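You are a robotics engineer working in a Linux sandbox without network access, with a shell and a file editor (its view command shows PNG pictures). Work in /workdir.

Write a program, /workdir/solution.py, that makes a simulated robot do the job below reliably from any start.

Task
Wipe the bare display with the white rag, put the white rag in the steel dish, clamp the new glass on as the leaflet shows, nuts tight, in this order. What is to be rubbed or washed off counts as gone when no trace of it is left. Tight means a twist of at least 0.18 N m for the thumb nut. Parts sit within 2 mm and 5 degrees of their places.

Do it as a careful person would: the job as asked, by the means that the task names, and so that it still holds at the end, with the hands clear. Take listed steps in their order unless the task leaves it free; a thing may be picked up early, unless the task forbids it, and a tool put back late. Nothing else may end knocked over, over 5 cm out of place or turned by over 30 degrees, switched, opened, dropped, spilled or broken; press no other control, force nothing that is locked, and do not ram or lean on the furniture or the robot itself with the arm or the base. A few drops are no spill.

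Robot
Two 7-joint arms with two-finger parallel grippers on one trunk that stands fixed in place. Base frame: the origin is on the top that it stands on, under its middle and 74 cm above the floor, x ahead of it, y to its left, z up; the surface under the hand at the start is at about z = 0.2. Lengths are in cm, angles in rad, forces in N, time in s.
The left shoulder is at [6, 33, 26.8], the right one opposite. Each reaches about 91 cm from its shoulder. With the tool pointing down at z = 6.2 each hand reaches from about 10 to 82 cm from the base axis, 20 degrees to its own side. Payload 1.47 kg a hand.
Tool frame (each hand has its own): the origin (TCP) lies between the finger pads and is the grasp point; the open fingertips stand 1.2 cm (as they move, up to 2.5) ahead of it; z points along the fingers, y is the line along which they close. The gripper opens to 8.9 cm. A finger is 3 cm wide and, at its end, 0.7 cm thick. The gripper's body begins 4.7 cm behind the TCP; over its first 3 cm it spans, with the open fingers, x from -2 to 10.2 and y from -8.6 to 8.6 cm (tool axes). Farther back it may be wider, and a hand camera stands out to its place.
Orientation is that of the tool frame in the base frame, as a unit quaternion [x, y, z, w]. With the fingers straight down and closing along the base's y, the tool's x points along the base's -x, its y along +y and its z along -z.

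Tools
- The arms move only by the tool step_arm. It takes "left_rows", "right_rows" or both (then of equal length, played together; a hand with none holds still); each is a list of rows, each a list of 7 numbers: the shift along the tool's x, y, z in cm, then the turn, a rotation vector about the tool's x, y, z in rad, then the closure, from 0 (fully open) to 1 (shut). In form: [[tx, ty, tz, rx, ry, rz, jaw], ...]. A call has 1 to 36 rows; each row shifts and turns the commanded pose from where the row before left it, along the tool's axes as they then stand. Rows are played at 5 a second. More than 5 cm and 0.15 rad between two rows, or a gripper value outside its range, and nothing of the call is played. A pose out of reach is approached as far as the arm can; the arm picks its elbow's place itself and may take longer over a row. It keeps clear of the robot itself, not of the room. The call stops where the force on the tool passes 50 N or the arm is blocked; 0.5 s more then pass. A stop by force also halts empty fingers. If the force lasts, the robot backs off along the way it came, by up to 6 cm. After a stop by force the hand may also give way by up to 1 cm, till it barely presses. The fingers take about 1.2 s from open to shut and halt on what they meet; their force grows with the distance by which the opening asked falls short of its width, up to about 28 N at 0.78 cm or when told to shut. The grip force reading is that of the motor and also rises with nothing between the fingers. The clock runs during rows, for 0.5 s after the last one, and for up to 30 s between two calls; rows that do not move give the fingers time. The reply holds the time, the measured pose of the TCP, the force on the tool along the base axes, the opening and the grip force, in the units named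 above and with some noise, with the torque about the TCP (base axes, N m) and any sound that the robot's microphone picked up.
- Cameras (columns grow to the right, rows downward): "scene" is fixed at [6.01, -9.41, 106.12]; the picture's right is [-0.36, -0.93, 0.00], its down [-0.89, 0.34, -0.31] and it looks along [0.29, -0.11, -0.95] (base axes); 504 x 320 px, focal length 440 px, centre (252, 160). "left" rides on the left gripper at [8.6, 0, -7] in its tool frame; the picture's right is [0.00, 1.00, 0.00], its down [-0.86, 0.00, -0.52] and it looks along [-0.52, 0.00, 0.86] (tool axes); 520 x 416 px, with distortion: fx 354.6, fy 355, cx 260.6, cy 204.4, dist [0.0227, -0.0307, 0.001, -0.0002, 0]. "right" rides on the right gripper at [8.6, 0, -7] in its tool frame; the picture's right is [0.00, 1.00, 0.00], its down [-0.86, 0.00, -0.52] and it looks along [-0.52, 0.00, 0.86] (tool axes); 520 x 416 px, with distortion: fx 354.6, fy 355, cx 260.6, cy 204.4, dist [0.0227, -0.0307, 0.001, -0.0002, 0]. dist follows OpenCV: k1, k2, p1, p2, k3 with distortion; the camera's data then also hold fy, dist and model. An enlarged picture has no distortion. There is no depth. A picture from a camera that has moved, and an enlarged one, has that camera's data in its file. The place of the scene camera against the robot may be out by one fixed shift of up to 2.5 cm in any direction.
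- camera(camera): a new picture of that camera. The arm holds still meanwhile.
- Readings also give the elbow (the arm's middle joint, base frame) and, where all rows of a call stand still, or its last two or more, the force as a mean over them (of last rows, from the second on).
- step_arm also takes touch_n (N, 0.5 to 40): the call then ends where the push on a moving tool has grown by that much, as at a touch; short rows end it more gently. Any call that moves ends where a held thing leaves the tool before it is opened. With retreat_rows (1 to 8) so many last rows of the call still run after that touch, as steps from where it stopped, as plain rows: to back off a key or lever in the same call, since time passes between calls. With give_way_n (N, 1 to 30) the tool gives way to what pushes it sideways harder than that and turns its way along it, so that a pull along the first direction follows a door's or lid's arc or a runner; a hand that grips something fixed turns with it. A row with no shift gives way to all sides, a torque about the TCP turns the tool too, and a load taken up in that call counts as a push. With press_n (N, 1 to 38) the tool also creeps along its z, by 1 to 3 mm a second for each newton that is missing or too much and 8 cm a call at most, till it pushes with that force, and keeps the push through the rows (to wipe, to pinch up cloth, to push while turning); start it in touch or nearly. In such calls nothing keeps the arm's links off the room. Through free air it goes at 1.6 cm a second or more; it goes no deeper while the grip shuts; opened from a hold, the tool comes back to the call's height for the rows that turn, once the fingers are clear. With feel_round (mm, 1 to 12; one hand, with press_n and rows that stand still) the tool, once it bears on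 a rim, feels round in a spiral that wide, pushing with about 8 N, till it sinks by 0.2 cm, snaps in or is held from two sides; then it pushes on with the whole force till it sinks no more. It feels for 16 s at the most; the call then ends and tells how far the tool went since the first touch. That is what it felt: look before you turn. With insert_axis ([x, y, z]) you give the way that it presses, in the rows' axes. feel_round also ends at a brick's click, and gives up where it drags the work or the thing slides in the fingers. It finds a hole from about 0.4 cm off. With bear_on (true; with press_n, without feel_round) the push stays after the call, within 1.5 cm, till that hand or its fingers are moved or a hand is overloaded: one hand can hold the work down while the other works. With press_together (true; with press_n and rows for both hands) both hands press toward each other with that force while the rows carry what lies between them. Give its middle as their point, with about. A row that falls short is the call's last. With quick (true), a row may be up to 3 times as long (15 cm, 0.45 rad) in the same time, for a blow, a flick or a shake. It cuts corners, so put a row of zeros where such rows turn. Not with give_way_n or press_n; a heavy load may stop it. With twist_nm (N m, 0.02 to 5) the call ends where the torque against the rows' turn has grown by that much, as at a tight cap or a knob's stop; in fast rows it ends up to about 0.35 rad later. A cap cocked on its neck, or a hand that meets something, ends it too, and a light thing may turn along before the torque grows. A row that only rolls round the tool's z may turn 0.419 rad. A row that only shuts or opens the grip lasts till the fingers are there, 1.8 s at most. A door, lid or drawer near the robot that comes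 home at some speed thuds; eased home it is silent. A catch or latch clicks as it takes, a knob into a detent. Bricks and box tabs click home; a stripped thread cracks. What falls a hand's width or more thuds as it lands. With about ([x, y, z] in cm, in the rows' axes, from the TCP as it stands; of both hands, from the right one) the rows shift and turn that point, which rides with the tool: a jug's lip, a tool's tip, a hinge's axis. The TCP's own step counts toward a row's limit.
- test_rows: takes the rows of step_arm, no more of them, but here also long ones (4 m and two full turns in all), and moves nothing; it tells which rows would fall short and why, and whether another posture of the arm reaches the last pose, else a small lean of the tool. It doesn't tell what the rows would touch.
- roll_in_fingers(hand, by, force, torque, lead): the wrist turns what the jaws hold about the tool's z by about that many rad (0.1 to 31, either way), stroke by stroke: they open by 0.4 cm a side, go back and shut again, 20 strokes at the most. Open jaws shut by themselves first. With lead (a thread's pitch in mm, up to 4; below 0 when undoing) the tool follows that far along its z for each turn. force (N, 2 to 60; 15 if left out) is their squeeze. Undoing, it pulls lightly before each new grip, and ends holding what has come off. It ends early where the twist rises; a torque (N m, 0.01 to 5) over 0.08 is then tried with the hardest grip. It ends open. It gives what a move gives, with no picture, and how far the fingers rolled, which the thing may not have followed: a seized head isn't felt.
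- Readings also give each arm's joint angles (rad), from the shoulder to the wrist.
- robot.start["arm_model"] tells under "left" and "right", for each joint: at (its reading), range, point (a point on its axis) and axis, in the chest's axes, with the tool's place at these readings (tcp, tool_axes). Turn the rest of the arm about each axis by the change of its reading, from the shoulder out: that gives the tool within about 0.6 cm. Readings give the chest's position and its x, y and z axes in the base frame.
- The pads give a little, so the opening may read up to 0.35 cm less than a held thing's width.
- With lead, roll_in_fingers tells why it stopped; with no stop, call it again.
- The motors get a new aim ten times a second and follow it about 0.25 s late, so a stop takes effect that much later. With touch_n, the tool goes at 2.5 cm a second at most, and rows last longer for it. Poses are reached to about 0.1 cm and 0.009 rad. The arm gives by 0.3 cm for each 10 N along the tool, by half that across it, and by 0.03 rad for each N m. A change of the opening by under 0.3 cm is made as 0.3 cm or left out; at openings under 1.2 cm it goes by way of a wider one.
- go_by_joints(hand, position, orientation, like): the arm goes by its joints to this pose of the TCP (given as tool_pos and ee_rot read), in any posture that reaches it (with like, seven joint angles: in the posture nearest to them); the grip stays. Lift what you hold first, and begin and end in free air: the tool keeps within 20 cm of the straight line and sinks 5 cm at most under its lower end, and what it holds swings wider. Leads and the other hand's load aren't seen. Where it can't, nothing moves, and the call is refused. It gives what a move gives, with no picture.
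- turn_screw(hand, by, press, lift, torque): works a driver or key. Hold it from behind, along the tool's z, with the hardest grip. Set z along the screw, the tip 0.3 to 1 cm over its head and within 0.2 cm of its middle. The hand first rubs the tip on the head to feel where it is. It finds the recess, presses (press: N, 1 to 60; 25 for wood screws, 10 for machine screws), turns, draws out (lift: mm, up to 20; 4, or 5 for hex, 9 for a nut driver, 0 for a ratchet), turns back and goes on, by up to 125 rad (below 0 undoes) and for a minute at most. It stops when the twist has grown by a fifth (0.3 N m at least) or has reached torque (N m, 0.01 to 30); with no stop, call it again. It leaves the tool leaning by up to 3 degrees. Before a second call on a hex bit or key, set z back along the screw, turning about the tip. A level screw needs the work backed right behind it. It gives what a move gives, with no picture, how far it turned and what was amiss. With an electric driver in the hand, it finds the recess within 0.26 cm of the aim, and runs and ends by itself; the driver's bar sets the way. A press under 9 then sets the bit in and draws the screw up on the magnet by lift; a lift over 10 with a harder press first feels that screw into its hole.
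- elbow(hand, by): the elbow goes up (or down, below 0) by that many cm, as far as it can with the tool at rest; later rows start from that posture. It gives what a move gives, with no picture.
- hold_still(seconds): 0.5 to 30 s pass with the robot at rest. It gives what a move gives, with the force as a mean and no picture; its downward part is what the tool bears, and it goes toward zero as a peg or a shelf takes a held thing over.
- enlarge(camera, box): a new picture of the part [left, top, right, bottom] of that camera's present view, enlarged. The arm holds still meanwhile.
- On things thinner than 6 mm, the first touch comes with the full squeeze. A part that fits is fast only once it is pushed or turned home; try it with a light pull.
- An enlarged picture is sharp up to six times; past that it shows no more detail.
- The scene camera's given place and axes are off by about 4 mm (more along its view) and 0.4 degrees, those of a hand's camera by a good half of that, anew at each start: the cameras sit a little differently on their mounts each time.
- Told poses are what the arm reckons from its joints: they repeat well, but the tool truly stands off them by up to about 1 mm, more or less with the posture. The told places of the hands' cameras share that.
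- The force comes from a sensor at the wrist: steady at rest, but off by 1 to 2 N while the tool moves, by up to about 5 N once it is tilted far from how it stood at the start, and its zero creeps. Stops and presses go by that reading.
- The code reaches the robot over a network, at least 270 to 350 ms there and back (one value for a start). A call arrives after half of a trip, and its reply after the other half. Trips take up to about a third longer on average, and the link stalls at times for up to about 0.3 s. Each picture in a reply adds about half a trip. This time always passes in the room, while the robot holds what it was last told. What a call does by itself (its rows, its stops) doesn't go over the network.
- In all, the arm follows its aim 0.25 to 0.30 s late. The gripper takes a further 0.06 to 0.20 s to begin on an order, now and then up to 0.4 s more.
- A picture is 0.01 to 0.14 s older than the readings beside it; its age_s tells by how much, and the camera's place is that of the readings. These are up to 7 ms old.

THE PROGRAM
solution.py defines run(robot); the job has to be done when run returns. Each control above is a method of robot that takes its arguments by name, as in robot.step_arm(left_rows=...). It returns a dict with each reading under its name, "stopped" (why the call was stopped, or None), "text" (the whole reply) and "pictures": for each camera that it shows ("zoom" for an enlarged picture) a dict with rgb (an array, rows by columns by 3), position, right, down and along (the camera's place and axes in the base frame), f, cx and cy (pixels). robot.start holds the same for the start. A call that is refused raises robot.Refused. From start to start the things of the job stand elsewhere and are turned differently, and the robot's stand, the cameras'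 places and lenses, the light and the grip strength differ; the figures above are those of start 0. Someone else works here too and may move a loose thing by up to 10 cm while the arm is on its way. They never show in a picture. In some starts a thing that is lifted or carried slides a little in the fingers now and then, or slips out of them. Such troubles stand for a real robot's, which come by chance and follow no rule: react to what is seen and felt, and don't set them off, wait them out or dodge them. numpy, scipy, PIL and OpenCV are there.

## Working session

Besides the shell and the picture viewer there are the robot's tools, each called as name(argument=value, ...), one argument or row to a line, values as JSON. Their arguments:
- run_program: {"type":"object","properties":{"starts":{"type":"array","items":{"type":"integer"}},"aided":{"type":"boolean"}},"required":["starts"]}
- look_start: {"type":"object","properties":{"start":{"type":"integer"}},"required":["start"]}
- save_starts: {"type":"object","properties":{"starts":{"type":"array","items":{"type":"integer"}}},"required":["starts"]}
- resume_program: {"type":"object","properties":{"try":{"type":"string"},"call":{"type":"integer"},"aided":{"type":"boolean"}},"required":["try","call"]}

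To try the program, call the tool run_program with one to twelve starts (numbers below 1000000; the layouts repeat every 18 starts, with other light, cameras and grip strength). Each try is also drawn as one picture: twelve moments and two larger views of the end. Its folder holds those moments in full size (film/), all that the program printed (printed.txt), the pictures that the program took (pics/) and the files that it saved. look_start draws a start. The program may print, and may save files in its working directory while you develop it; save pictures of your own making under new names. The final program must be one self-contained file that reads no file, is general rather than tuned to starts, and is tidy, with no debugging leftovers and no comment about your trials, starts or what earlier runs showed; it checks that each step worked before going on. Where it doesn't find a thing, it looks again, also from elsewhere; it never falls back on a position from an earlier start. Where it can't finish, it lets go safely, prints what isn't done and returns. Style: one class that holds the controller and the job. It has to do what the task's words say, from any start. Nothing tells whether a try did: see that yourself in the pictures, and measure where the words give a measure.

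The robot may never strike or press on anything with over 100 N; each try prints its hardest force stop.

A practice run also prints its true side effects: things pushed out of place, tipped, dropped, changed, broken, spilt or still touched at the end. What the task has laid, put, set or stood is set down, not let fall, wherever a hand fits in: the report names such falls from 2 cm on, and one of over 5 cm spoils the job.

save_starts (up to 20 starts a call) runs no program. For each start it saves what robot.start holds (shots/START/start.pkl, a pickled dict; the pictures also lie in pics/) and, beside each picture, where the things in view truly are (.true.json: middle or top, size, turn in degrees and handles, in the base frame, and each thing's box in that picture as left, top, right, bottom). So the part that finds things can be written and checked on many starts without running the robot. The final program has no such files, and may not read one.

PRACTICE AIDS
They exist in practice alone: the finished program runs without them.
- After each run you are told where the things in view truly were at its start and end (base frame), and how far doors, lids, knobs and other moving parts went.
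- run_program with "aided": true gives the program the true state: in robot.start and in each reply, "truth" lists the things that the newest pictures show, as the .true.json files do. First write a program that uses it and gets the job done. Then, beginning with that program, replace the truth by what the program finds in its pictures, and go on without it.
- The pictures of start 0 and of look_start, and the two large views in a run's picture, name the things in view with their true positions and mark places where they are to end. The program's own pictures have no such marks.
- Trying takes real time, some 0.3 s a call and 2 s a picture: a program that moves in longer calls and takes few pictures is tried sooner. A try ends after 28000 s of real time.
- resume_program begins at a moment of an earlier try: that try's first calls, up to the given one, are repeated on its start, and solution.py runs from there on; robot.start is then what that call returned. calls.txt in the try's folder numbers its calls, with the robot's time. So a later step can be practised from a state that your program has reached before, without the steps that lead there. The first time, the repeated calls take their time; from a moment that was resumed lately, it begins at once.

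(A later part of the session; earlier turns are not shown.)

run_program(
  starts=[303,311,304,305,306,307,308,309,310,312,313,314],
  aided=true,
)

```text
start 303: the program ran to its end; ended at 1095 s after 373 calls; force stops 0; side effects: none; picture: runs/026_start303/film.png
truly, at the start (base frame, cm): white rag middle [38.9, -26.4, 1.5], its own corners [[40.5, -23.7, 2.2], [41.4, -24.4, 1.6], [41.2, -24.4, 1.0], [39.9, -24.1, 0.5]], 31% lying open; bare display middle [26.7, -0.6, 1.5], turned -13.0 degrees; dish top [41.5, -14.8, 0.6], turned -90.0 degrees; end guide middle [46.0, -61.6, 0.8], turned -14.0 degrees; cover glass middle [29.3, 10.1, 1.4], turned -13.0 degrees; silicone pad middle [41.4, -42.4, 0.6], turned 31.0 degrees; nylon washer middle [40.6, -31.7, 0.5], turned 1.0 degrees; nylon washer middle [27.6, -63.5, 0.4], turned 55.0 degrees; thumb nut middle [47.6, -2.9, 0.9], turned 118.0 degrees; thumb nut middle [53.4, 0.3, 0.9], turned 134.0 degrees; steel dish middle [41.5, -14.8, 1.3], turned -90.0 degrees; glass rest middle [28.1, 5.2, 0.8], turned -103.0 degrees; leaflet middle [62.5, -25.6, 13.5], turned -94.0 degrees
truly, at the end (base frame, cm): white rag middle [38.9, -26.4, 1.5], its own corners [[40.5, -23.7, 2.2], [41.4, -24.4, 1.6], [41.2, -24.4, 1.0], [39.9, -24.1, 0.5]], 31% lying open; bare display middle [28.0, -20.1, 2.0], turned -90.0 degrees; dish top [41.5, -14.8, 0.6], turned -90.0 degrees; end guide middle [28.0, -26.6, 2.0], turned -90.0 degrees; cover glass middle [28.6, -7.7, 1.7], turned -12.0 degrees; silicone pad middle [41.4, -42.4, 0.6], turned 31.0 degrees; pressure plate middle [23.0, -48.8, 0.6], turned -118.0 degrees; nylon washer middle [40.6, -31.7, 0.5], turned 1.0 degrees; nylon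 washer middle [27.6, -63.5, 0.4], turned 55.0 degrees; thumb nut middle [47.6, -2.9, 0.9], turned 118.0 degrees; thumb nut middle [53.4, 0.3, 0.9], turned 134.0 degrees; stock carton middle [65.1, 31.4, 7.5], turned 3.0 degrees; stock carton middle [65.3, 31.7, 4.5], turned 0.0 degrees
Mishap: the glass slipped out of the fingers.
Mishap: the glass was not found.
Mishap: the glass was not found.
Mishap: the glass was not found.
Mishap: the glass was not found.
Mishap: the glass was not found.
Not done: placing the glass, and all that follows.

start 311: the program ran to its end; ended at 312 s after 167 calls; force stops 0; side effects: none; picture: runs/026_start311/film.png
truly, at the start (base frame, cm): white rag middle [38.9, -26.4, 1.5], its own corners [[40.5, -23.7, 2.2], [41.4, -24.4, 1.6], [41.2, -24.4, 1.0], [39.9, -24.1, 0.5]], 31% lying open; bare display middle [23.1, -2.0, 1.5], turned -16.0 degrees; dish top [42.9, -11.6, 0.6], turned 78.0 degrees; end guide middle [48.0, -54.6, 0.8], turned 160.0 degrees; cover glass middle [26.1, 8.5, 1.4], turned -16.0 degrees; silicone pad middle [37.7, -39.7, 0.6], turned -85.0 degrees; pressure plate middle [19.5, -45.9, 0.6], turned -97.0 degrees; nylon washer middle [45.0, -25.0, 0.5], turned 22.0 degrees; nylon washer middle [35.7, -64.8, 0.3], turned -153.0 degrees; thumb nut middle [39.9, 11.8, 0.9], turned -20.0 degrees; steel dish middle [42.9, -11.6, 1.3], turned 78.0 degrees; leaflet middle [63.4, -11.7, 13.5], turned -84.0 degrees; glass rest middle [24.7, 3.7, 0.8], turned -106.0 degrees
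truly, at the end (base frame, cm): white rag middle [38.9, -26.4, 1.5], its own corners [[40.5, -23.7, 2.2], [41.4, -24.4, 1.6], [41.2, -24.4, 1.0], [39.9, -24.1, 0.5]], 31% lying open; bare display middle [28.0, -20.1, 2.3], turned -90.0 degrees; dish top [42.9, -11.6, 0.6], turned 78.0 degrees; end guide middle [28.0, -26.5, 2.0], turned -90.0 degrees; cover glass middle [26.3, -1.0, 1.4], turned -23.0 degrees; silicone pad middle [37.7, -39.7, 0.6], turned -85.0 degrees; pressure plate middle [19.5, -45.9, 0.6], turned -97.0 degrees; nylon washer middle [45.0, -25.0, 0.5], turned 22.0 degrees; thumb nut middle [26.2, 20.7, 0.9], turned -111.0 degrees; thumb nut middle [39.9, 11.8, 0.9], turned -20.0 degrees
Mishap: the display slipped out of the fingers.
Mishap: the glass slipped out of the fingers.
Mishap: the glass slipped out of the fingers.
Mishap: the glass slipped out of the fingers.
Mishap: the glass slipped out of the fingers.
Mishap: the glass slipped out of the fingers.
Mishap: the glass slipped out of the fingers.
Not done: placing the glass, and all that follows.

start 304: the program ran to its end; ended at 3413 s after 1481 calls; force stops 0; side effects: none; picture: runs/026_start304/film.png
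truly, at the start (base frame, cm): white rag middle [38.9, -21.4, 1.5], its own corners [[40.6, -18.7, 2.2], [41.4, -19.4, 1.6], [41.2, -19.4, 1.0], [39.9, -19.1, 0.5]], 31% lying open; bare display middle [19.6, 3.1, 1.4], turned 3.0 degrees; dish top [41.5, -9.8, 0.6], turned -90.0 degrees; end guide middle [29.0, -53.7, 0.8], turned 104.0 degrees; cover glass middle [19.1, 14.1, 1.3], turned 3.0 degrees; silicone pad middle [29.5, -42.3, 0.6], turned -101.0 degrees; pressure plate middle [20.0, -42.8, 0.6], turned -85.0 degrees; nylon washer middle [38.4, -31.4, 0.5], turned 49.0 degrees; thumb nut middle [50.7, 5.0, 0.9], turned -113.0 degrees; thumb nut middle [35.0, 13.0, 0.9], turned -165.0 degrees; steel dish middle [41.5, -9.8, 1.3], turned -90.0 degrees; leaflet middle [62.7, -26.5, 13.5], turned -104.0 degrees; glass rest middle [19.4, 9.1, 0.7], turned -87.0 degrees; stock carton middle [65.1, 36.4, 7.5], turned 3.0 degrees
truly, at the end (base frame, cm): white rag middle [38.9, -21.4, 1.5], its own corners [[40.6, -18.7, 2.2], [41.4, -19.4, 1.6], [41.2, -19.4, 1.0], [39.9, -19.1, 0.5]], 31% lying open; bare display middle [28.0, -15.0, 1.9], turned -90.0 degrees; dish top [41.5, -9.8, 0.6], turned -90.0 degrees; end guide middle [28.0, -21.5, 2.0], turned -90.0 degrees; cover glass middle [28.0, -15.0, 2.2], turned 90.0 degrees; silicone pad middle [28.0, -15.1, 2.6], turned -90.0 degrees; pressure plate middle [28.0, -15.0, 3.3], turned -90.0 degrees; nylon washer middle [28.0, -5.4, 4.0], turned -54.0 degrees; thumb nut middle [42.4, -5.3, 2.0], turned -77.0 degrees; thumb nut middle [35.0, 13.0, 0.9], turned -165.0 degrees; stock carton middle [65.1, 36.4, 7.5], turned 3.0 degrees; stock carton middle [65.3, 36.7, 4.5], turned 0.0 degrees; stock carton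 middle [65.5, 37.0, 1.5], turned -2.0 degrees
Mishap: the pressure plate slipped out of the fingers.
Mishap: the nut slipped out of the fingers.
Mishap: the nut could not be taken up.
Mishap: the nut could not be taken up.
Mishap: the nut could not be taken up.
Mishap: the nut could not be taken up.
Mishap: the nut could not be taken up.
Not done: placing a nut, and all that follows.

start 305: the program ran to its end; ended at 533 s after 323 calls; force stops 0; side effects: none; picture: runs/026_start305/film.png
truly, at the start (base frame, cm): white rag middle [38.9, -31.3, 1.5], its own corners [[40.6, -28.7, 2.2], [41.4, -29.4, 1.6], [41.2, -29.4, 1.0], [39.9, -29.1, 0.5]], 31% lying open; bare display middle [19.5, -3.3, 1.5], turned -31.0 degrees; dish top [41.5, -19.8, 0.6], turned -90.0 degrees; end guide middle [41.9, -43.8, 0.8], turned -18.0 degrees; cover glass middle [25.1, 6.1, 1.4], turned -31.0 degrees; silicone pad middle [33.0, -43.2, 0.6], turned -86.0 degrees; pressure plate middle [19.4, -61.4, 0.6], turned 166.0 degrees; nylon washer middle [50.3, -60.1, 0.5], turned 61.0 degrees; nylon washer middle [40.3, -59.9, 0.5], turned 155.0 degrees; thumb nut middle [31.8, -12.1, 0.9], turned 9.0 degrees; leaflet middle [58.9, -28.2, 13.5], turned -87.0 degrees; steel dish middle [41.5, -19.8, 1.3], turned -90.0 degrees; stock carton middle [65.1, 26.4, 7.5], turned 3.0 degrees; glass rest middle [22.6, 1.8, 0.8], turned -121.0 degrees; stock carton middle [65.3, 26.7, 4.5], turned 0.0 degrees; stock carton middle [65.5, 27.0, 1.5], turned -2.0 degrees
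truly, at the end (base frame, cm): white rag middle [38.9, -31.3, 1.5], its own corners [[40.6, -28.7, 2.2], [41.4, -29.4, 1.6], [41.2, -29.4, 1.0], [39.9, -29.1, 0.5]], 31% lying open; bare display middle [28.0, -25.0, 2.0], turned -90.0 degrees; dish top [41.5, -19.8, 0.6], turned -90.0 degrees; end guide middle [28.0, -31.5, 2.0], turned -90.0 degrees; cover glass middle [28.0, -25.0, 2.2], turned -90.0 degrees; silicone pad middle [32.2, -29.7, 2.6], turned -91.0 degrees; pressure plate middle [19.4, -61.4, 0.6], turned 166.0 degrees; thumb nut middle [31.8, -12.1, 0.9], turned 9.0 degrees
Mishap: the end guide slipped out of the fingers.
Mishap: the end guide slipped out of the fingers.
Mishap: the pad slipped out of the fingers.
Mishap: the pad could not be taken up.
Mishap: the pad could not be taken up.
Mishap: the pad could not be taken up.
Mishap: the pad could not be taken up.
Mishap: the pad could not be taken up.
Not done: placing the pad, and all that follows.

start 306: the program ran to its end; ended at 1165 s after 571 calls; force stops 0; side effects: none; picture: runs/026_start306/film.png
truly, at the start (base frame, cm): white rag middle [38.9, -31.3, 1.5], its own corners [[40.6, -28.7, 2.2], [41.4, -29.4, 1.6], [41.2, -29.4, 1.0], [39.9, -29.1, 0.5]], 31% lying open; bare display middle [25.2, -6.4, 1.5], turned -3.0 degrees; dish top [41.5, -19.8, 0.6], turned -90.0 degrees; end guide middle [29.3, -68.9, 0.7], turned 98.0 degrees; cover glass middle [25.8, 4.6, 1.4], turned -3.0 degrees; silicone pad middle [39.5, -45.8, 0.6], turned 40.0 degrees; pressure plate middle [19.2, -51.3, 0.6], turned 13.0 degrees; nylon washer middle [39.6, -36.8, 0.5], turned -12.0 degrees; nylon washer middle [34.6, -54.9, 0.5], turned 113.0 degrees; thumb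 nut middle [47.2, -4.2, 0.9], turned 62.0 degrees; thumb nut middle [42.7, 9.1, 0.9], turned -75.0 degrees; glass rest middle [25.6, -0.4, 0.8], turned -93.0 degrees; steel dish middle [41.5, -19.8, 1.3], turned -90.0 degrees
truly, at the end (base frame, cm): white rag middle [38.9, -31.3, 1.5], its own corners [[40.6, -28.7, 2.2], [41.4, -29.4, 1.6], [41.2, -29.4, 1.0], [39.9, -29.1, 0.5]], 31% lying open; bare display middle [28.0, -25.1, 1.9], turned -90.0 degrees; dish top [41.5, -19.8, 0.6], turned -90.0 degrees; end guide middle [28.0, -31.6, 2.0], turned -90.0 degrees; cover glass middle [28.0, -25.0, 2.2], turned -90.0 degrees; silicone pad middle [28.0, -24.9, 2.6], turned 90.0 degrees; pressure plate middle [28.0, -25.0, 3.3], turned 90.0 degrees; nylon washer middle [27.9, -15.4, 4.0], turned -22.0 degrees; nylon washer middle [28.0, -34.6, 4.0], turned -20.0 degrees; thumb nut middle [28.0, -34.6, 5.5], turned 47.0 degrees; thumb nut middle [22.1, 28.2, 1.3], turned -43.0 degrees
Mishap: the nut slipped out of the fingers.
Mishap: the nut could not be taken up.
Mishap: the nut could not be taken up.
Mishap: the nut could not be taken up.
Mishap: the nut could not be taken up.
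Mishap: the nut could not be taken up.
Not done: placing a nut, and all that follows.

start 307: the program ran to its end; ended at 1258 s after 450 calls; force stops 0; side effects: none; picture: runs/026_start307/film.png
truly, at the start (base frame, cm): white rag middle [38.9, -26.4, 1.5], its own corners [[40.5, -23.7, 2.2], [41.4, -24.4, 1.6], [41.2, -24.4, 1.0], [39.9, -24.1, 0.5]], 31% lying open; bare display middle [27.8, 4.2, 1.5], turned -7.0 degrees; dish top [41.5, -14.8, 0.6], turned -90.0 degrees; end guide middle [29.4, -52.3, 0.8], turned -50.0 degrees; cover glass middle [29.2, 15.1, 1.4], turned -7.0 degrees; silicone pad middle [44.2, -38.4, 0.6], turned -108.0 degrees; pressure plate middle [19.9, -42.8, 0.6], turned -97.0 degrees; nylon washer middle [52.5, -52.1, 0.5], turned 175.0 degrees; nylon washer middle [36.5, -57.0, 0.5], turned 56.0 degrees; thumb nut middle [40.3, 7.3, 0.9], turned -169.0 degrees; thumb nut middle [45.6, -4.8, 0.9], turned -149.0 degrees; steel dish middle [41.5, -14.8, 1.3], turned -90.0 degrees; leaflet middle [64.0, -27.3, 13.5], turned -98.0 degrees; glass rest middle [28.6, 10.1, 0.8], turned -97.0 degrees
truly, at the end (base frame, cm): white rag middle [38.9, -26.4, 1.5], its own corners [[40.5, -23.7, 2.2], [41.4, -24.4, 1.6], [41.2, -24.4, 1.0], [39.9, -24.1, 0.5]], 31% lying open; bare display middle [28.1, -20.1, 2.0], turned -90.0 degrees; dish top [41.5, -14.8, 0.6], turned -90.0 degrees; end guide middle [28.0, -26.6, 2.0], turned -90.0 degrees; cover glass middle [29.0, -6.1, 0.9], turned -3.0 degrees; silicone pad middle [44.2, -38.4, 0.6], turned -108.0 degrees; pressure plate middle [19.9, -42.8, 0.6], turned -97.0 degrees; nylon washer middle [52.5, -52.1, 0.5], turned 175.0 degrees; thumb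 nut middle [40.3, 7.3, 0.9], turned -169.0 degrees; thumb nut middle [45.6, -4.8, 0.9], turned -149.0 degrees; stock carton middle [65.1, 31.4, 7.5], turned 3.0 degrees; glass rest middle [28.6, 10.1, 0.8], turned -97.0 degrees; stock carton middle [65.3, 31.7, 4.5], turned 0.0 degrees
Mishap: the glass slipped out of the fingers.
Mishap: the glass could not be taken up.
Mishap: the glass could not be taken up.
Mishap: the glass could not be taken up.
Mishap: the glass could not be taken up.
Mishap: the glass could not be taken up.
Not done: placing the glass, and all that follows.

start 308: the program ran to its end; ended at 296 s after 170 calls; force stops 0; side effects: none; picture: runs/026_start308/film.png
truly, at the start (base frame, cm): white rag middle [38.9, -26.4, 1.5], its own corners [[40.5, -23.7, 2.2], [41.4, -24.4, 1.6], [41.2, -24.4, 1.0], [39.9, -24.1, 0.5]], 31% lying open; bare display middle [35.2, -1.9, 1.5], turned 10.0 degrees; dish top [43.8, -14.9, 0.6], turned 91.0 degrees; end guide middle [33.5, -56.5, 0.8], turned -88.0 degrees; cover glass middle [33.2, 8.9, 1.4], turned 10.0 degrees; silicone pad middle [37.1, -40.1, 0.6], turned -91.0 degrees; pressure plate middle [21.6, -49.5, 0.6], turned -107.0 degrees; nylon washer middle [35.1, -49.5, 0.5], turned 21.0 degrees; nylon washer middle [49.0, -32.2, 0.5], turned 99.0 degrees; thumb nut middle [46.5, -4.2, 0.9], turned 55.0 degrees; thumb nut middle [20.2, -12.3, 0.9], turned 162.0 degrees; leaflet middle [65.0, -17.6, 13.5], turned -95.0 degrees; steel dish middle [43.8, -14.9, 1.3], turned 91.0 degrees; glass rest middle [34.1, 4.0, 0.8], turned -80.0 degrees
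truly, at the end (base frame, cm): white rag middle [38.9, -26.4, 1.5], its own corners [[40.5, -23.7, 2.2], [41.4, -24.4, 1.6], [41.2, -24.4, 1.0], [39.9, -24.1, 0.5]], 31% lying open; bare display middle [28.0, -20.0, 2.0], turned -90.0 degrees; dish top [43.8, -14.9, 0.6], turned 91.0 degrees; end guide middle [28.0, -26.5, 2.0], turned -90.0 degrees; cover glass middle [28.7, -7.3, 1.4], turned -10.0 degrees; silicone pad middle [36.9, -40.1, 0.6], turned -91.0 degrees; pressure plate middle [21.6, -49.5, 0.6], turned -107.0 degrees; nylon washer middle [35.1, -49.5, 0.5], turned 21.0 degrees; nylon washer middle [49.0, -32.2, 0.5], turned 99.0 degrees; thumb nut middle [46.5, -4.2, 0.9], turned 55.0 degrees; thumb nut middle [20.2, -12.3, 0.9], turned 162.0 degrees; stock carton middle [65.1, 31.4, 7.5], turned 3.0 degrees; stock carton middle [65.3, 31.7, 4.5], turned 0.0 degrees
Mishap: the end guide slipped out of the fingers.
Mishap: the end guide does not sit well in the fingers.
Mishap: the display slipped out of the fingers.
Mishap: the glass slipped out of the fingers.
Mishap: the fingers met something at the glass.
Mishap: the fingers met something at the glass.
Mishap: the fingers met something at the glass.
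Mishap: the fingers met something at the glass.
Mishap: the fingers met something at the glass.
Not done: placing the glass, and all that follows.

start 309: the program ran to its end; ended at 531 s after 276 calls; force stops 0; side effects: none; picture: runs/026_start309/film.png
truly, at the start (base frame, cm): white rag middle [38.9, -26.3, 1.5], its own corners [[40.6, -23.7, 2.2], [41.4, -24.4, 1.6], [41.2, -24.4, 1.0], [39.9, -24.1, 0.5]], 31% lying open; bare display middle [30.9, 2.0, 1.5], turned 15.0 degrees; dish top [42.5, -16.5, 0.6], turned 175.0 degrees; cover glass middle [28.0, 12.6, 1.4], turned 15.0 degrees; silicone pad middle [35.2, -41.1, 0.6], turned -68.0 degrees; pressure plate middle [21.7, -45.0, 0.6], turned -90.0 degrees; nylon washer middle [42.0, -7.1, 0.5], turned -74.0 degrees; nylon washer middle [47.0, -25.6, 0.5], turned -15.0 degrees; thumb nut middle [45.0, -35.9, 0.9], turned 165.0 degrees; thumb nut middle [46.1, 0.9, 0.9], turned -15.0 degrees; leaflet middle [63.2, -24.7, 13.5], turned -83.0 degrees; steel dish middle [42.5, -16.5, 1.3], turned 175.0 degrees; glass rest middle [29.3, 7.8, 0.8], turned -75.0 degrees
truly, at the end (base frame, cm): white rag middle [38.9, -26.3, 1.5], its own corners [[40.6, -23.7, 2.2], [41.4, -24.4, 1.6], [41.2, -24.4, 1.0], [39.9, -24.1, 0.5]], 31% lying open; bare display middle [28.0, -20.0, 1.9], turned -90.0 degrees; dish top [42.5, -16.5, 0.6], turned 175.0 degrees; end guide middle [28.0, -26.6, 2.0], turned -90.0 degrees; silicone pad middle [28.0, -20.0, 2.6], turned -90.0 degrees; pressure plate middle [28.0, -19.9, 3.3], turned -90.0 degrees; nylon washer middle [28.1, -10.3, 4.0], turned -113.0 degrees; nylon washer middle [28.0, -29.6, 4.0], turned 22.0 degrees; thumb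 nut middle [28.0, -29.6, 5.5], turned -158.0 degrees; thumb nut middle [28.0, -10.4, 5.5], turned -67.0 degrees; stock carton middle [65.1, 31.4, 7.5], turned 3.0 degrees; stock carton middle [65.3, 31.7, 4.5], turned 0.0 degrees
Mishap: the end guide slipped out of the fingers.
Mishap: the display slipped out of the fingers.
Mishap: the fingers met something at the pad.
Mishap: the pad slipped out of the fingers.
Mishap: the pad does not sit in its place.
The job is done.

start 310: the program ran to its end; ended at 444 s after 251 calls; force stops 0; side effects: none; picture: runs/026_start310/film.png
truly, at the start (base frame, cm): white rag middle [38.9, -31.3, 1.5], its own corners [[40.6, -28.7, 2.2], [41.4, -29.4, 1.6], [41.2, -29.4, 1.0], [39.9, -29.1, 0.5]], 31% lying open; bare display middle [20.9, -7.5, 1.5], turned -4.0 degrees; dish top [41.5, -19.8, 0.6], turned -90.0 degrees; end guide middle [42.7, -59.5, 0.8], turned -178.0 degrees; cover glass middle [21.8, 3.4, 1.4], turned -4.0 degrees; silicone pad middle [40.4, -43.2, 0.6], turned 169.0 degrees; pressure plate middle [20.1, -56.4, 0.6], turned 10.0 degrees; nylon washer middle [45.2, -67.3, 0.5], turned 40.0 degrees; thumb nut middle [19.1, -19.7, 0.7], turned 140.0 degrees; thumb nut middle [41.8, 7.6, 0.9], turned 42.0 degrees; steel dish middle [41.5, -19.8, 1.3], turned -90.0 degrees; leaflet middle [62.8, -18.5, 13.5], turned -90.0 degrees; glass rest middle [21.4, -1.6, 0.8], turned -94.0 degrees
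truly, at the end (base frame, cm): white rag middle [38.9, -31.3, 1.5], its own corners [[40.6, -28.7, 2.2], [41.4, -29.4, 1.6], [41.2, -29.4, 1.0], [39.9, -29.1, 0.5]], 31% lying open; bare display middle [28.1, -25.1, 1.9], turned -90.0 degrees; dish top [41.5, -19.8, 0.6], turned -90.0 degrees; end guide middle [28.0, -31.6, 2.0], turned -90.0 degrees; silicone pad middle [28.1, -25.0, 2.6], turned 90.0 degrees; pressure plate middle [28.0, -25.0, 3.3], turned 90.0 degrees; thumb nut middle [28.0, -34.6, 5.5], turned 67.0 degrees; thumb nut middle [28.0, -15.4, 5.5], turned -49.0 degrees
Mishap: the display slipped out of the fingers.
Mishap: the fingers met something at the display.
Mishap: the fingers met something at the display.
Mishap: the pressure plate slipped out of the fingers.
The job is done.

start 312: the program ran to its end; ended at 223 s after 113 calls; force stops 0; side effects: none; picture: runs/026_start312/film.png
truly, at the start (base frame, cm): white rag middle [33.9, -31.4, 1.5], its own corners [[35.5, -28.7, 2.2], [36.4, -29.4, 1.6], [36.2, -29.4, 1.0], [34.9, -29.1, 0.5]], 31% lying open; bare display middle [17.1, -1.6, 1.5], turned 1.0 degrees; dish top [36.5, -19.8, 0.6], turned -90.0 degrees; end guide middle [42.0, -62.2, 0.8], turned -79.0 degrees; cover glass middle [16.9, 9.4, 1.4], turned 1.0 degrees; silicone pad middle [24.5, -44.9, 0.6], turned -82.0 degrees; pressure plate middle [15.4, -61.6, 0.6], turned -177.0 degrees; nylon washer middle [47.0, -44.5, 0.5], turned -71.0 degrees; nylon washer middle [33.1, -43.6, 0.5], turned 71.0 degrees; thumb nut middle [32.8, -3.9, 0.9], turned 105.0 degrees; thumb nut middle [27.8, 0.9, 0.9], turned 0.0 degrees; leaflet middle [57.5, -16.5, 13.5], turned -85.0 degrees; steel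 dish middle [36.5, -19.8, 1.3], turned -90.0 degrees; glass rest middle [17.0, 4.4, 0.8], turned -89.0 degrees
truly, at the end (base frame, cm): white rag middle [33.9, -31.4, 1.5], its own corners [[35.5, -28.7, 2.2], [36.4, -29.4, 1.6], [36.2, -29.4, 1.0], [34.9, -29.1, 0.5]], 31% lying open; bare display middle [20.0, -8.8, 0.4], turned 1.0 degrees; dish top [36.5, -19.8, 0.6], turned -90.0 degrees; end guide middle [22.9, -31.6, 2.0], turned -90.0 degrees; cover glass middle [17.0, 9.4, 1.4], turned 1.0 degrees; silicone pad middle [24.5, -44.9, 0.6], turned -82.0 degrees; pressure plate middle [15.4, -61.6, 0.6], turned -177.0 degrees; thumb nut middle [32.8, -3.9, 0.9], turned 105.0 degrees; thumb nut middle [27.8, 0.9, 0.9], turned 0.0 degrees; stock carton middle [60.1, 26.4, 7.5], turned 3.0 degrees; stock carton middle [60.3, 26.7, 4.5], turned 0.0 degrees; stock carton middle [60.5, 27.0, 1.5], turned -2.0 degrees; steel dish middle [36.5, -19.8, 1.3], turned -90.0 degrees
Mishap: the display slipped out of the fingers.
Mishap: the fingers met something at the display.
Mishap: the fingers met something at the display.
Mishap: the fingers met something at the display.
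Mishap: the fingers met something at the display.
Mishap: the fingers met something at the display.
Not done: placing the display, and all that follows.

start 313: the program ran to its end; ended at 683 s after 312 calls; force stops 1, the hardest at 50 N; side effects: none; picture: runs/026_start313/film.png
truly, at the start (base frame, cm): white rag middle [38.9, -21.4, 1.5], its own corners [[40.6, -18.7, 2.2], [41.4, -19.4, 1.6], [41.2, -19.4, 1.0], [39.9, -19.1, 0.5]], 31% lying open; bare display middle [29.6, 9.2, 1.5], turned 23.0 degrees; dish top [41.5, -9.8, 0.6], turned -90.0 degrees; end guide middle [23.1, -55.1, 0.8], turned -136.0 degrees; cover glass middle [25.2, 19.3, 1.4], turned 23.0 degrees; silicone pad middle [38.8, -32.7, 0.6], turned -115.0 degrees; pressure plate middle [19.7, -34.1, 0.6], turned -88.0 degrees; nylon washer middle [44.5, -44.9, 0.5], turned 93.0 degrees; nylon washer middle [31.8, -49.5, 0.5], turned -41.0 degrees; thumb nut middle [33.5, 0.3, 0.9], turned 75.0 degrees; thumb nut middle [42.0, 7.1, 0.9], turned 33.0 degrees; glass rest middle [27.2, 14.7, 0.8], turned -67.0 degrees; steel dish middle [41.5, -9.8, 1.3], turned -90.0 degrees; leaflet middle [65.3, -14.0, 13.5], turned -94.0 degrees
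truly, at the end (base frame, cm): white rag middle [38.9, -21.4, 1.5], its own corners [[40.6, -18.7, 2.2], [41.4, -19.4, 1.6], [41.2, -19.4, 1.0], [39.9, -19.1, 0.5]], 31% lying open; bare display middle [28.0, -15.0, 2.0], turned -90.0 degrees; dish top [41.5, -9.8, 0.6], turned -90.0 degrees; end guide middle [28.0, -21.6, 2.0], turned -90.0 degrees; cover glass middle [28.0, -15.1, 2.2], turned 90.0 degrees; silicone pad middle [28.0, -15.0, 2.6], turned -90.0 degrees; pressure plate middle [10.6, -42.1, 0.4], turned -122.0 degrees; thumb nut middle [33.5, 0.3, 0.9], turned 75.0 degrees; thumb nut middle [42.0, 7.1, 0.9], turned 33.0 degrees; glass rest middle [27.2, 14.7, 0.8], turned -67.0 degrees; stock carton middle [65.1, 36.4, 7.5], turned 3.0 degrees; stock carton middle [65.3, 36.7, 4.5], turned 0.0 degrees; stock carton middle [65.5, 37.0, 1.5], turned -2.0 degrees
Mishap: the display slipped out of the fingers.
Mishap: the fingers met something at the display.
Mishap: the fingers met something at the display.
Mishap: the display could not be taken up.
Mishap: the glass slipped out of the fingers.
Mishap: the fingers did not close on the pressure plate.
Mishap: the pressure plate slipped out of the fingers.
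Mishap: the pressure plate slipped out of the fingers.
Mishap: the pressure plate slipped out of the fingers.
Mishap: the pressure plate slipped out of the fingers.
Mishap: the pressure plate slipped out of the fingers.
Not done: placing the pressure plate, and all that follows.

start 314: the program ran to its end; ended at 255 s after 142 calls; force stops 0; side effects: none; picture: runs/026_start314/film.png
truly, at the start (base frame, cm): white rag middle [38.9, -26.4, 1.5], its own corners [[40.5, -23.7, 2.2], [41.4, -24.4, 1.6], [41.2, -24.4, 1.0], [39.9, -24.1, 0.5]], 31% lying open; bare display middle [24.1, -0.9, 1.5], turned -14.0 degrees; dish top [42.5, -8.4, 0.6], turned -179.0 degrees; end guide middle [44.4, -33.3, 0.8], turned 25.0 degrees; cover glass middle [26.8, 9.8, 1.4], turned -14.0 degrees; silicone pad middle [40.2, -44.1, 0.6], turned -22.0 degrees; pressure plate middle [19.6, -54.9, 0.6], turned -121.0 degrees; nylon washer middle [38.1, -60.6, 0.5], turned 148.0 degrees; nylon washer middle [32.7, -52.2, 0.5], turned -69.0 degrees; thumb nut middle [20.1, -14.7, 0.9], turned 90.0 degrees; thumb nut middle [40.5, 4.5, 0.9], turned 125.0 degrees; steel dish middle [42.5, -8.4, 1.3], turned -179.0 degrees; leaflet middle [64.2, -18.1, 13.5], turned -98.0 degrees; glass rest middle [25.6, 4.9, 0.8], turned -104.0 degrees
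truly, at the end (base frame, cm): white rag middle [38.9, -26.4, 1.5], its own corners [[40.5, -23.7, 2.2], [41.4, -24.4, 1.6], [41.2, -24.4, 1.0], [39.9, -24.1, 0.5]], 31% lying open; bare display middle [28.0, -20.0, 2.0], turned -90.0 degrees; dish top [42.5, -8.4, 0.6], turned -179.0 degrees; end guide middle [28.0, -26.5, 2.0], turned -90.0 degrees; cover glass middle [26.4, -23.7, 2.5], turned -13.0 degrees; silicone pad middle [40.2, -44.1, 0.6], turned -22.0 degrees; pressure plate middle [19.6, -54.9, 0.6], turned -121.0 degrees; thumb nut middle [20.1, -14.7, 0.9], turned 90.0 degrees; thumb nut middle [40.5, 4.5, 0.9], turned 125.0 degrees; stock carton middle [65.1, 31.4, 7.5], turned 3.0 degrees; stock carton middle [65.3, 31.7, 4.5], turned 0.0 degrees
Mishap: the end guide slipped out of the fingers.
Mishap: the glass slipped out of the fingers.
Mishap: the fingers met something at the glass.
Mishap: the fingers met something at the glass.
Mishap: the fingers met something at the glass.
Mishap: the fingers met something at the glass.
Mishap: the fingers met something at the glass.
Not done: placing the glass, and all that follows.
```

```bash
cd /workdir; for f in runs/02[0-4]_*/log.txt; do if grep -q "LOST\|askew\|not sit well" $f; then echo "=== $f"; grep -B3 -A4 "LOST\|askew\|not sit well" $f | cut -c1-220 | head -24; fi; done
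```

```text
=== runs/021_start1/log.txt
[ 312.6|  722]   take ('right', 'folded') (29.17 14.95 3.36 -7.1° t0.0) open 7.1 merit 4.20
[ 321.4|  730]   grip 5.68 15.5 (29.20 14.95 3.41 -7.2° t0.1)
[ 323.1|  735]   hold 33 (0.02 0.08 -0.07 0.1° t0.1) 0.93/1.00 at (29.16 14.83 7.71 172.9° t0.1) TRUE [29.2, 14.9] [7.7, 7.9] y-7.0 t0
[ 324.9|  737]    LOST in go_by_joints stopped (right hand): the held thing left the tool; the commanded pose is now the measured one [[27.99, 47.92, 22.02], [30.19, 13.87, 10.12]] [5.97, 5.05]
Mishap: the glass slipped out of the fingers.
[ 324.9|  737] == recover
[ 324.9|  737] == park
[ 324.9|  737] == park
=== runs/021_start12/log.txt
[ 447.5| 1043]   grip 2.73 16.4 (19.06 -18.62 3.00 179.9° t0.1)
[ 449.1| 1047]   hold 50 (-0.26 -0.03 -0.07 0.0° t5.5) 0.90/1.00 at (19.28 -18.62 7.00 179.9° t5.6) TRUE [19.2, -18.7] [6.7, 8.6] y77.0 t8
[ 453.5| 1055]   hold 51 (0.06 -0.01 -0.06 -0.0° t2.9) 0.96/1.00 at (27.85 -24.41 6.15 89.4° t2.9) TRUE [27.9, -24.4] [6.1, 7.7] y-13.0 t3
Mishap: the nut hangs askew in the fingers.
[ 461.0| 1066]   lower to 5.91 free 5.93 part 3.02
[ 465.2| 1072]   lower to 2.08 touch 3.17 part 0.26
[ 468.4| 1076]   aside (27.94 -31.96 0.20 0.0° t0.0)
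[ 472.2| 1082]   spot 52 nut 1.0 True (28.08 -31.88 0.23 -0.0° t0.2) 0.97+0.92/1.00 0.04+0.08/1.00 TRUE [28.1, -32.1] [0.2, 1.6] y-105.0 t0
=== runs/024_start134/log.txt
[ 396.9| 1088]   lower to 2.12 touch 2.69 
[ 400.3| 1092]   grip 1.93 16.2 (38.22 -60.58 2.88 -149.7° t0.2) [-0.9, -0.7, 0.2]
[ 402.1| 1097]   hold 46 (0.01 -0.02 -0.07 -0.0° t0.6) 0.88/1.00 at (38.20 -60.56 7.17 -149.7° t0.6) TRUE [38.1, -60.6] [7.1, 7.6] y148.0 t0
[ 405.5| 1101]    LOST in go_by_joints stopped (right hand): the held thing left the tool; the commanded pose is now the measured one [[28.01, 48.01, 22.07], [38.12, -45.76, 11.21]] [5.99, 1.4]
Mishap: the washer slipped out of the fingers.
[ 409.1| 1107]   spot 47 washer 1.0 True (38.37 -47.44 0.22 -0.0° t0.1) 0.95+0.90/1.00 0.00+0.04/1.00  TRUE [38.3, -47.5] [0.2, 0.7] y90.0 t0
[ 413.0| 1113]   spot 48 washer 1.0 True (38.40 -47.42 0.24 -0.0° t0.1) 0.94+0.88/1.00 0.00+0.00/1.00  TRUE [38.3, -47.5] [0.2, 0.7] y90.0 t0
[ 413.0| 1113]   take ('right', 'folded') (38.37 -47.44 2.77 150.0° t0.0) open 3.4 merit 4.19
=== runs/024_start138/log.txt
[ 441.3| 1212]   take ('right', 'folded') (19.30 -18.49 2.98 15.0° t0.0) open 4.1 merit 4.09
[ 450.1| 1223]   grip 2.6 12.3 (19.34 -18.64 3.00 15.2° t0.2) [-0.6, 0.6, 0.3]
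[ 451.7| 1228]   hold 53 (0.08 0.07 -0.09 0.0° t7.3) 0.92/1.00 at (19.38 -18.61 6.94 15.2° t7.4) TRUE [19.3, -18.7] [6.6, 8.6] y83.0 t9
Mishap: the nut hangs askew in the fingers.
[ 457.2| 1238]   lower to 5.87 free 5.94 part 3.07
[ 461.2| 1245]   lower to 2.08 touch 3.21 part 0.34
[ 464.2| 1249]   aside (26.02 -31.94 0.20 0.0° t0.0)
[ 467.3| 1255]   spot 54 nut 1.0 True (26.05 -31.94 0.30 -0.0° t0.1) 0.97+0.88/1.00 0.04+0.15/1.00  TRUE [25.9, -32.0] [0.2, 1.6] y67.0 t0
=== runs/024_start141/log.txt
[ 244.1|  854]   take ('right', 'folded') (26.65 -0.65 3.26 -13.2° t0.0) open 7.1 merit 4.15
[ 252.1|  861]   grip 5.7 14.3 (26.73 -0.63 3.36 -13.3° t0.1) [0.0, 0.4, 0.6]
[ 253.8|  866]   hold 29 (-0.05 0.07 -0.07 0.1° t0.1) 0.96/1.00 at (26.73 -0.62 7.85 -13.2° t0.2) TRUE [26.8, -0.6] [7.9, 8.2] y-13.0 t0
[ 256.3|  870]    LOST in go_by_joints stopped (right hand): the held thing left the tool; the commanded pose is now the measured one [[28.03, 47.89, 22.04], [28.16, -19.78, 9.9]] [6.05, 5.09]
Mishap: the display slipped out of the fingers.
[ 259.0|  876]   spot 30 display 1.0 False (28.22 -19.72 0.20 -88.2° t0.0) 0.57+0.44/1.00  
[ 259.0|  880]   spot 30 display 12.0 True (29.12 -19.60 1.97 -90.2° t0.2) 0.74+0.66/1.00 0.68+0.47/1.00  TRUE [29.0, -20.1] [1.8, 3.0] y-90.0 t9
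[ 266.4|  889]   spot 31 display 1.0 True (29.09 -19.98 1.92 -90.2° t0.6) 0.81+0.74/1.00  TRUE [29.0, -20.1] [1.8, 3.0] y-90.0 t9
=== runs/024_start159/log.txt
[ 424.5| 1133]   take ('right', 'folded') (28.03 -65.06 2.74 -165.0° t0.0) open 3.4 merit 4.20
[ 432.1| 1140]   lower to 2.09 touch 2.64 
[ 435.5| 1144]   grip 1.96 15.9 (28.09 -65.18 2.77 -165.2° t0.2) [0.4, 0.0, 0.5]
[ 437.6| 1148]    LOST in step_arm stopped in row 4 (right hand): the held thing left the tool; the commanded pose is now the measured one [[28.02, 47.97, 21.97], [28.09, -65.12, 9.78]] [5.97, 0.0]
Mishap: the washer slipped out of the fingers.
[ 441.3| 1154]   spot 48 washer 1.0 True (29.75 -62.02 0.20 0.0° t0.0) 0.67+0.85/0.71 0.14+0.10/1.00  TRUE [29.7, -62.0] [0.2, 0.7] y83.0 t0
[ 445.1| 1161]   spot 49 washer 1.0 True (29.74 -62.00 0.21 -0.0° t0.1) 0.98+0.90/1.00 0.11+0.21/0.40  TRUE [29.7, -62.0] [0.2, 0.7] y83.0 t0
[ 445.1| 1161]   take ('right', 'folded') (29.75 -62.02 2.77 -165.0° t0.0) open 3.4 merit 4.19
```

```bash
cd /workdir && for f in runs/026_*/log.txt; do echo "=== $f"; grep -A5 "DROP" $f | grep -v "LOST\|Mishap: the [a-z ]* slipped\|^--" | cut -c15-185 | head -24; done
```

```text
=== runs/026_start303/log.txt
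   DROP 0.6 (30.16 -8.17 9.74 -13.4° t0.3)
   spot 23 glass 1.0 False (30.24 -8.23 0.20 166.7° t0.0) 0.29+0.20/0.80 0.31+0.16/0.48  
   spot 23 glass 12.0 False (30.24 -8.23 0.20 166.7° t0.0) 0.32+0.41/0.44 0.32+0.40/0.43  
   spot 24 glass 14.0 False (30.24 -8.23 0.20 166.7° t0.0) 0.50+0.71/1.00 0.50+0.71/1.00  
=== runs/026_start304/log.txt
   DROP 0.0 (19.99 -40.28 5.81 94.9° t0.2)
   spot 33 pressure plate 1.0 True (20.41 -42.54 0.21 93.2° t0.0) 0.75+0.98/0.91  TRUE [20.3, -42.7] [0.2, 1.0] y-87.0 t0
   take ('right', 'folded') (20.11 -40.24 2.61 94.9° t0.0) open 6.4 merit 2.28
   grip 4.99 27.8 (20.27 -40.15 2.68 93.4° t0.2) [0.4, 0.6, 0.1]
   DROP 0.3 (44.12 -1.18 9.81 -45.0° t0.2)
   spot 47 nut 1.0 False (44.09 -1.24 0.20 -45.0° t0.0) 0.48+0.21/1.00 0.06+0.15/1.00  
   spot 47 nut 12.0 False (44.09 -1.24 0.20 -45.0° t0.0) 0.55+0.23/1.00 0.09+0.15/1.00  
   spot 48 nut 14.0 False (44.09 -1.24 0.20 -45.0° t0.0) 0.53+0.23/1.00 0.06+0.21/1.00  
=== runs/026_start305/log.txt
   DROP 0.3 (37.87 -38.23 9.92 161.2° t0.2)
   spot 14 end guide 1.0 False (37.96 -38.15 0.20 161.3° t0.0) 0.66+0.27/1.00  
   spot 14 end guide 12.0 True (41.58 -39.21 0.21 143.6° t0.2) 0.71+1.00/1.00  TRUE [41.6, -39.3] [0.2, 1.4] y-36.0 t0
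   spot 15 end guide 1.0 True (41.60 -39.21 0.21 143.5° t0.1) 0.86+0.96/1.00  TRUE [41.6, -39.3] [0.2, 1.4] y-36.0 t0
   DROP 0.6 (30.05 -29.89 9.85 -86.3° t0.2)
   spot 30 pad 1.0 True (32.11 -29.17 0.19 89.0° t0.2) 0.82+0.68/1.00 0.66+0.61/1.00  TRUE [32.2, -29.7] [0.8, 4.3] y-91.0 t30
   spot 31 pad 1.0 False (32.11 -29.17 0.19 89.0° t0.2) 0.84+0.38/1.00 0.69+0.33/1.00  
   spot 31 pad 12.0 False (32.11 -29.17 0.19 89.0° t0.2) 0.81+0.48/1.00 0.72+0.44/1.00  
=== runs/026_start306/log.txt
=== runs/026_start307/log.txt
   DROP 0.6 (28.49 -6.34 9.83 -7.6° t0.2)
   spot 23 glass 1.0 False (28.54 -6.26 0.20 172.3° t0.0) 0.61+0.75/1.00 0.30+0.42/0.82  
   spot 23 glass 12.0 False (28.54 -6.26 0.20 172.3° t0.0) 0.57+0.75/1.00 0.52+0.53/1.00  
   spot 24 glass 14.0 False (28.54 -6.26 0.20 172.3° t0.0) 0.53+0.68/1.00 0.51+0.66/1.00  
=== runs/026_start308/log.txt
   DROP 0.6 (32.55 -36.35 9.81 91.9° t0.3)
   spot 15 end guide 1.0 True (32.57 -36.55 0.30 88.4° t0.4) 0.75+0.79/1.00  TRUE [32.4, -36.4] [0.2, 2.3] y-88.0 t8
   take ('right', 'folded') (32.68 -36.41 2.39 92.0° t0.0) open 8.2 merit -8.99
   grip 6.88 27.0 (32.99 -36.63 2.77 88.2° t0.9) [5.3, -0.3, 10.3]
   DROP 0.0 (35.34 -1.96 6.58 -169.6° t0.0)
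   spot 23 display 1.0 False (35.32 -2.00 0.20 10.6° t0.0) 0.59+0.41/1.00  
   spot 23 display 12.0 True (35.09 -1.32 1.25 10.5° t0.2) 0.60+0.84/1.00 0.56+0.39/1.00  TRUE [35.0, -1.3] [1.3, 1.6] y10.0 t0
   spot 24 display 1.0 True (35.11 -1.32 1.23 10.6° t0.3) 0.59+0.84/1.00  TRUE [35.0, -1.3] [1.3, 1.6] y10.0 t0
   DROP 0.6 (30.00 -7.28 9.77 -169.2° t0.3)
   spot 30 glass 1.0 False (30.04 -7.31 0.20 10.7° t0.0) 0.32+0.23/0.63 0.24+0.22/0.73  
   spot 30 glass 12.0 True (28.78 -7.27 1.31 170.5° t0.9) 0.56+0.94/0.89 0.56+0.94/0.89  TRUE [28.7, -7.3] [1.3, 1.6] y-10.0 t2
   spot 31 glass 1.0 True (28.77 -7.28 1.35 170.5° t0.9) 0.78+1.00/1.00 0.36+0.28/0.90  TRUE [28.7, -7.3] [1.3, 1.6] y-10.0 t2
=== runs/026_start309/log.txt
   DROP 0.0 (31.05 -55.50 5.69 5.0° t0.0)
   spot 15 end guide 1.0 True (31.12 -55.49 0.23 11.2° t0.2) 0.85+0.90/1.00  TRUE [31.1, -55.4] [0.2, 1.4] y-169.0 t0
   take ('right', 'folded') (31.08 -55.60 2.39 5.0° t0.0) open 8.2 merit 4.20
   grip 6.8 16.3 (31.18 -55.48 2.40 11.1° t0.0) [0.1, 0.3, 0.4]
   DROP 0.0 (30.97 1.91 8.38 -165.1° t0.1)
   spot 21 display 1.0 True (30.95 3.15 0.21 18.1° t0.1) 0.64+0.41/1.00  TRUE [30.6, 3.3] [1.3, 1.6] y18.0 t0
   spot 22 display 1.0 False (30.95 3.15 0.21 18.1° t0.1) 0.60+0.41/1.00  
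   spot 22 display 12.0 True (30.67 3.13 1.28 18.2° t0.2) 0.62+0.91/1.00 0.55+0.34/1.00  TRUE [30.6, 3.3] [1.3, 1.6] y18.0 t0
   DROP 0.3 (28.86 -37.03 9.82 111.4° t0.1)
   spot 35 pad 1.0 True (28.66 -36.64 0.23 118.5° t0.6) 0.89+0.61/0.88 0.63+0.36/0.73  TRUE [28.5, -36.5] [0.2, 2.3] y-61.0 t6
   take ('right', 'folded') (29.46 -38.50 2.52 111.4° t0.0) open 6.9 merit 1.84
   grip 5.36 13.0 (29.37 -37.96 2.55 118.6° t0.1) [0.1, 0.4, 0.5]
=== runs/026_start310/log.txt
   DROP 0.0 (20.97 -7.56 7.48 175.6° t0.3)
   spot 18 display 1.0 True (21.19 -6.96 0.24 -4.8° t0.1) 0.64+0.48/1.00  TRUE [20.9, -6.8] [1.3, 1.6] y-5.0 t0
   take ('right', 'folded') (20.95 -7.59 2.39 175.6° t0.0) open 7.1 merit -14.34
   lower to 1.50 touch 2.45 
   DROP 0.3 (24.76 -47.51 9.91 9.5° t0.5)
   spot 35 pressure plate 1.0 True (22.49 -47.99 0.27 9.6° t0.1) 0.50+0.98/0.91  TRUE [22.4, -47.9] [0.2, 1.0] y9.0 t0
   take ('right', 'folded') (24.77 -47.60 2.61 9.4° t0.0) open 6.4 merit 2.99
   grip 5.0 20.5 (24.85 -47.61 2.68 9.6° t0.3) [0.0, -0.5, -0.3]
=== runs/026_start311/log.txt
   DROP 1.0 (23.05 -2.05 9.89 -16.2° t0.0)
   spot 19 display 1.0 False (23.07 -2.10 0.20 -16.1° t0.0) 0.21+0.57/1.00  
   spot 19 display 12.0 True (23.05 -2.11 1.23 -16.1° t0.0) 0.25+0.90/1.00 0.21+0.50/1.00  TRUE [23.0, -2.1] [1.3, 1.6] y-16.0 t0
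   spot 20 display 1.0 True (23.05 -2.11 1.23 -16.1° t0.1) 0.27+0.90/1.00  TRUE [23.0, -2.1] [1.3, 1.6] y-16.0 t0
   DROP 0.3 (26.77 0.63 9.81 -15.9° t0.3)
   spot 26 glass 1.0 False (26.74 0.59 0.20 163.9° t0.0) 0.54+0.67/1.00 0.25+0.14/1.00  
   spot 26 glass 12.0 True (26.39 -1.17 1.26 156.5° t0.1) 0.85+0.98/1.00 0.52+0.67/1.00  TRUE [26.3, -1.1] [1.3, 1.5] y-24.0 t0
   spot 27 glass 1.0 True (26.41 -1.16 1.29 156.5° t0.1) 0.95+1.00/1.00 0.39+0.25/1.00  TRUE [26.3, -1.1] [1.3, 1.5] y-24.0 t0
=== runs/026_start312/log.txt
   DROP 0.3 (19.71 -8.96 9.91 1.1° t0.3)
   spot 19 display 1.0 True (19.69 -9.02 0.15 1.5° t0.4) 0.31+0.97/1.00  TRUE [20.0, -8.8] [0.2, 0.5] y1.0 t0
   take ('right', 'folded') (19.68 -9.03 2.39 1.2° t0.0) open 6.4 merit -4.04
   lower to 1.64 touch 3.30 
=== runs/026_start313/log.txt
   DROP 0.6 (27.92 -5.81 9.92 -156.7° t0.3)
   spot 19 display 1.0 False (27.90 -5.73 0.20 23.4° t0.0) 0.38+0.26/0.92  
   spot 19 display 12.0 True (30.26 -9.67 0.38 10.1° t0.4) 0.39+0.69/0.91 0.52+0.50/0.89  TRUE [29.7, -9.0] [2.5, 3.0] y10.0 t2
   spot 20 display 1.0 True (29.74 -8.45 0.60 10.1° t0.3) 0.61+0.57/1.00  TRUE [29.7, -9.0] [2.5, 3.0] y10.0 t2
   DROP 0.0 (25.11 19.24 4.91 -156.7° t0.2)
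   spot 51 glass 1.0 False (25.14 19.18 0.20 23.2° t0.0) 0.48+0.30/1.00 0.23+0.09/1.00  
   spot 51 glass 12.0 True (25.18 19.19 1.24 22.9° t0.2) 0.89+1.00/1.00 0.48+0.65/1.00  TRUE [25.3, 19.3] [1.3, 1.5] y23.0 t0
   spot 52 glass 1.0 True (25.20 19.19 1.23 23.0° t0.2) 0.97+1.00/1.00 0.38+0.31/1.00  TRUE [25.3, 19.3] [1.3, 1.5] y23.0 t0
=== runs/026_start314/log.txt
   DROP 0.0 (44.41 -33.52 9.40 -155.6° t0.2)
   spot 15 end guide 1.0 True (44.46 -33.62 0.20 -155.8° t0.3) 0.85+0.96/1.00  TRUE [44.4, -33.5] [0.2, 1.4] y24.0 t0
   take ('right', 'folded') (44.63 -33.58 2.39 -155.8° t0.0) open 7.5 merit 2.97
   grip 6.8 16.9 (44.46 -33.61 2.40 -155.6° t0.2) [-0.4, -0.1, -0.1]
   DROP 1.0 (26.60 -23.80 9.75 165.9° t0.3)
   spot 25 glass 1.0 False (26.63 -23.86 0.20 165.5° t0.0) 0.40+0.47/0.83 0.45+0.38/1.00  
   spot 25 glass 12.0 True (26.50 -23.90 2.34 166.6° t1.0) 0.66+0.86/1.00 0.36+0.65/1.00  TRUE [26.4, -23.7] [2.0, 3.1] y-13.0 t6
   spot 26 glass 1.0 True (26.54 -23.88 2.35 166.5° t1.1) 0.84+0.80/1.00 0.34+0.20/1.00  TRUE [26.4, -23.7] [2.0, 3.1] y-13.0 t6
```

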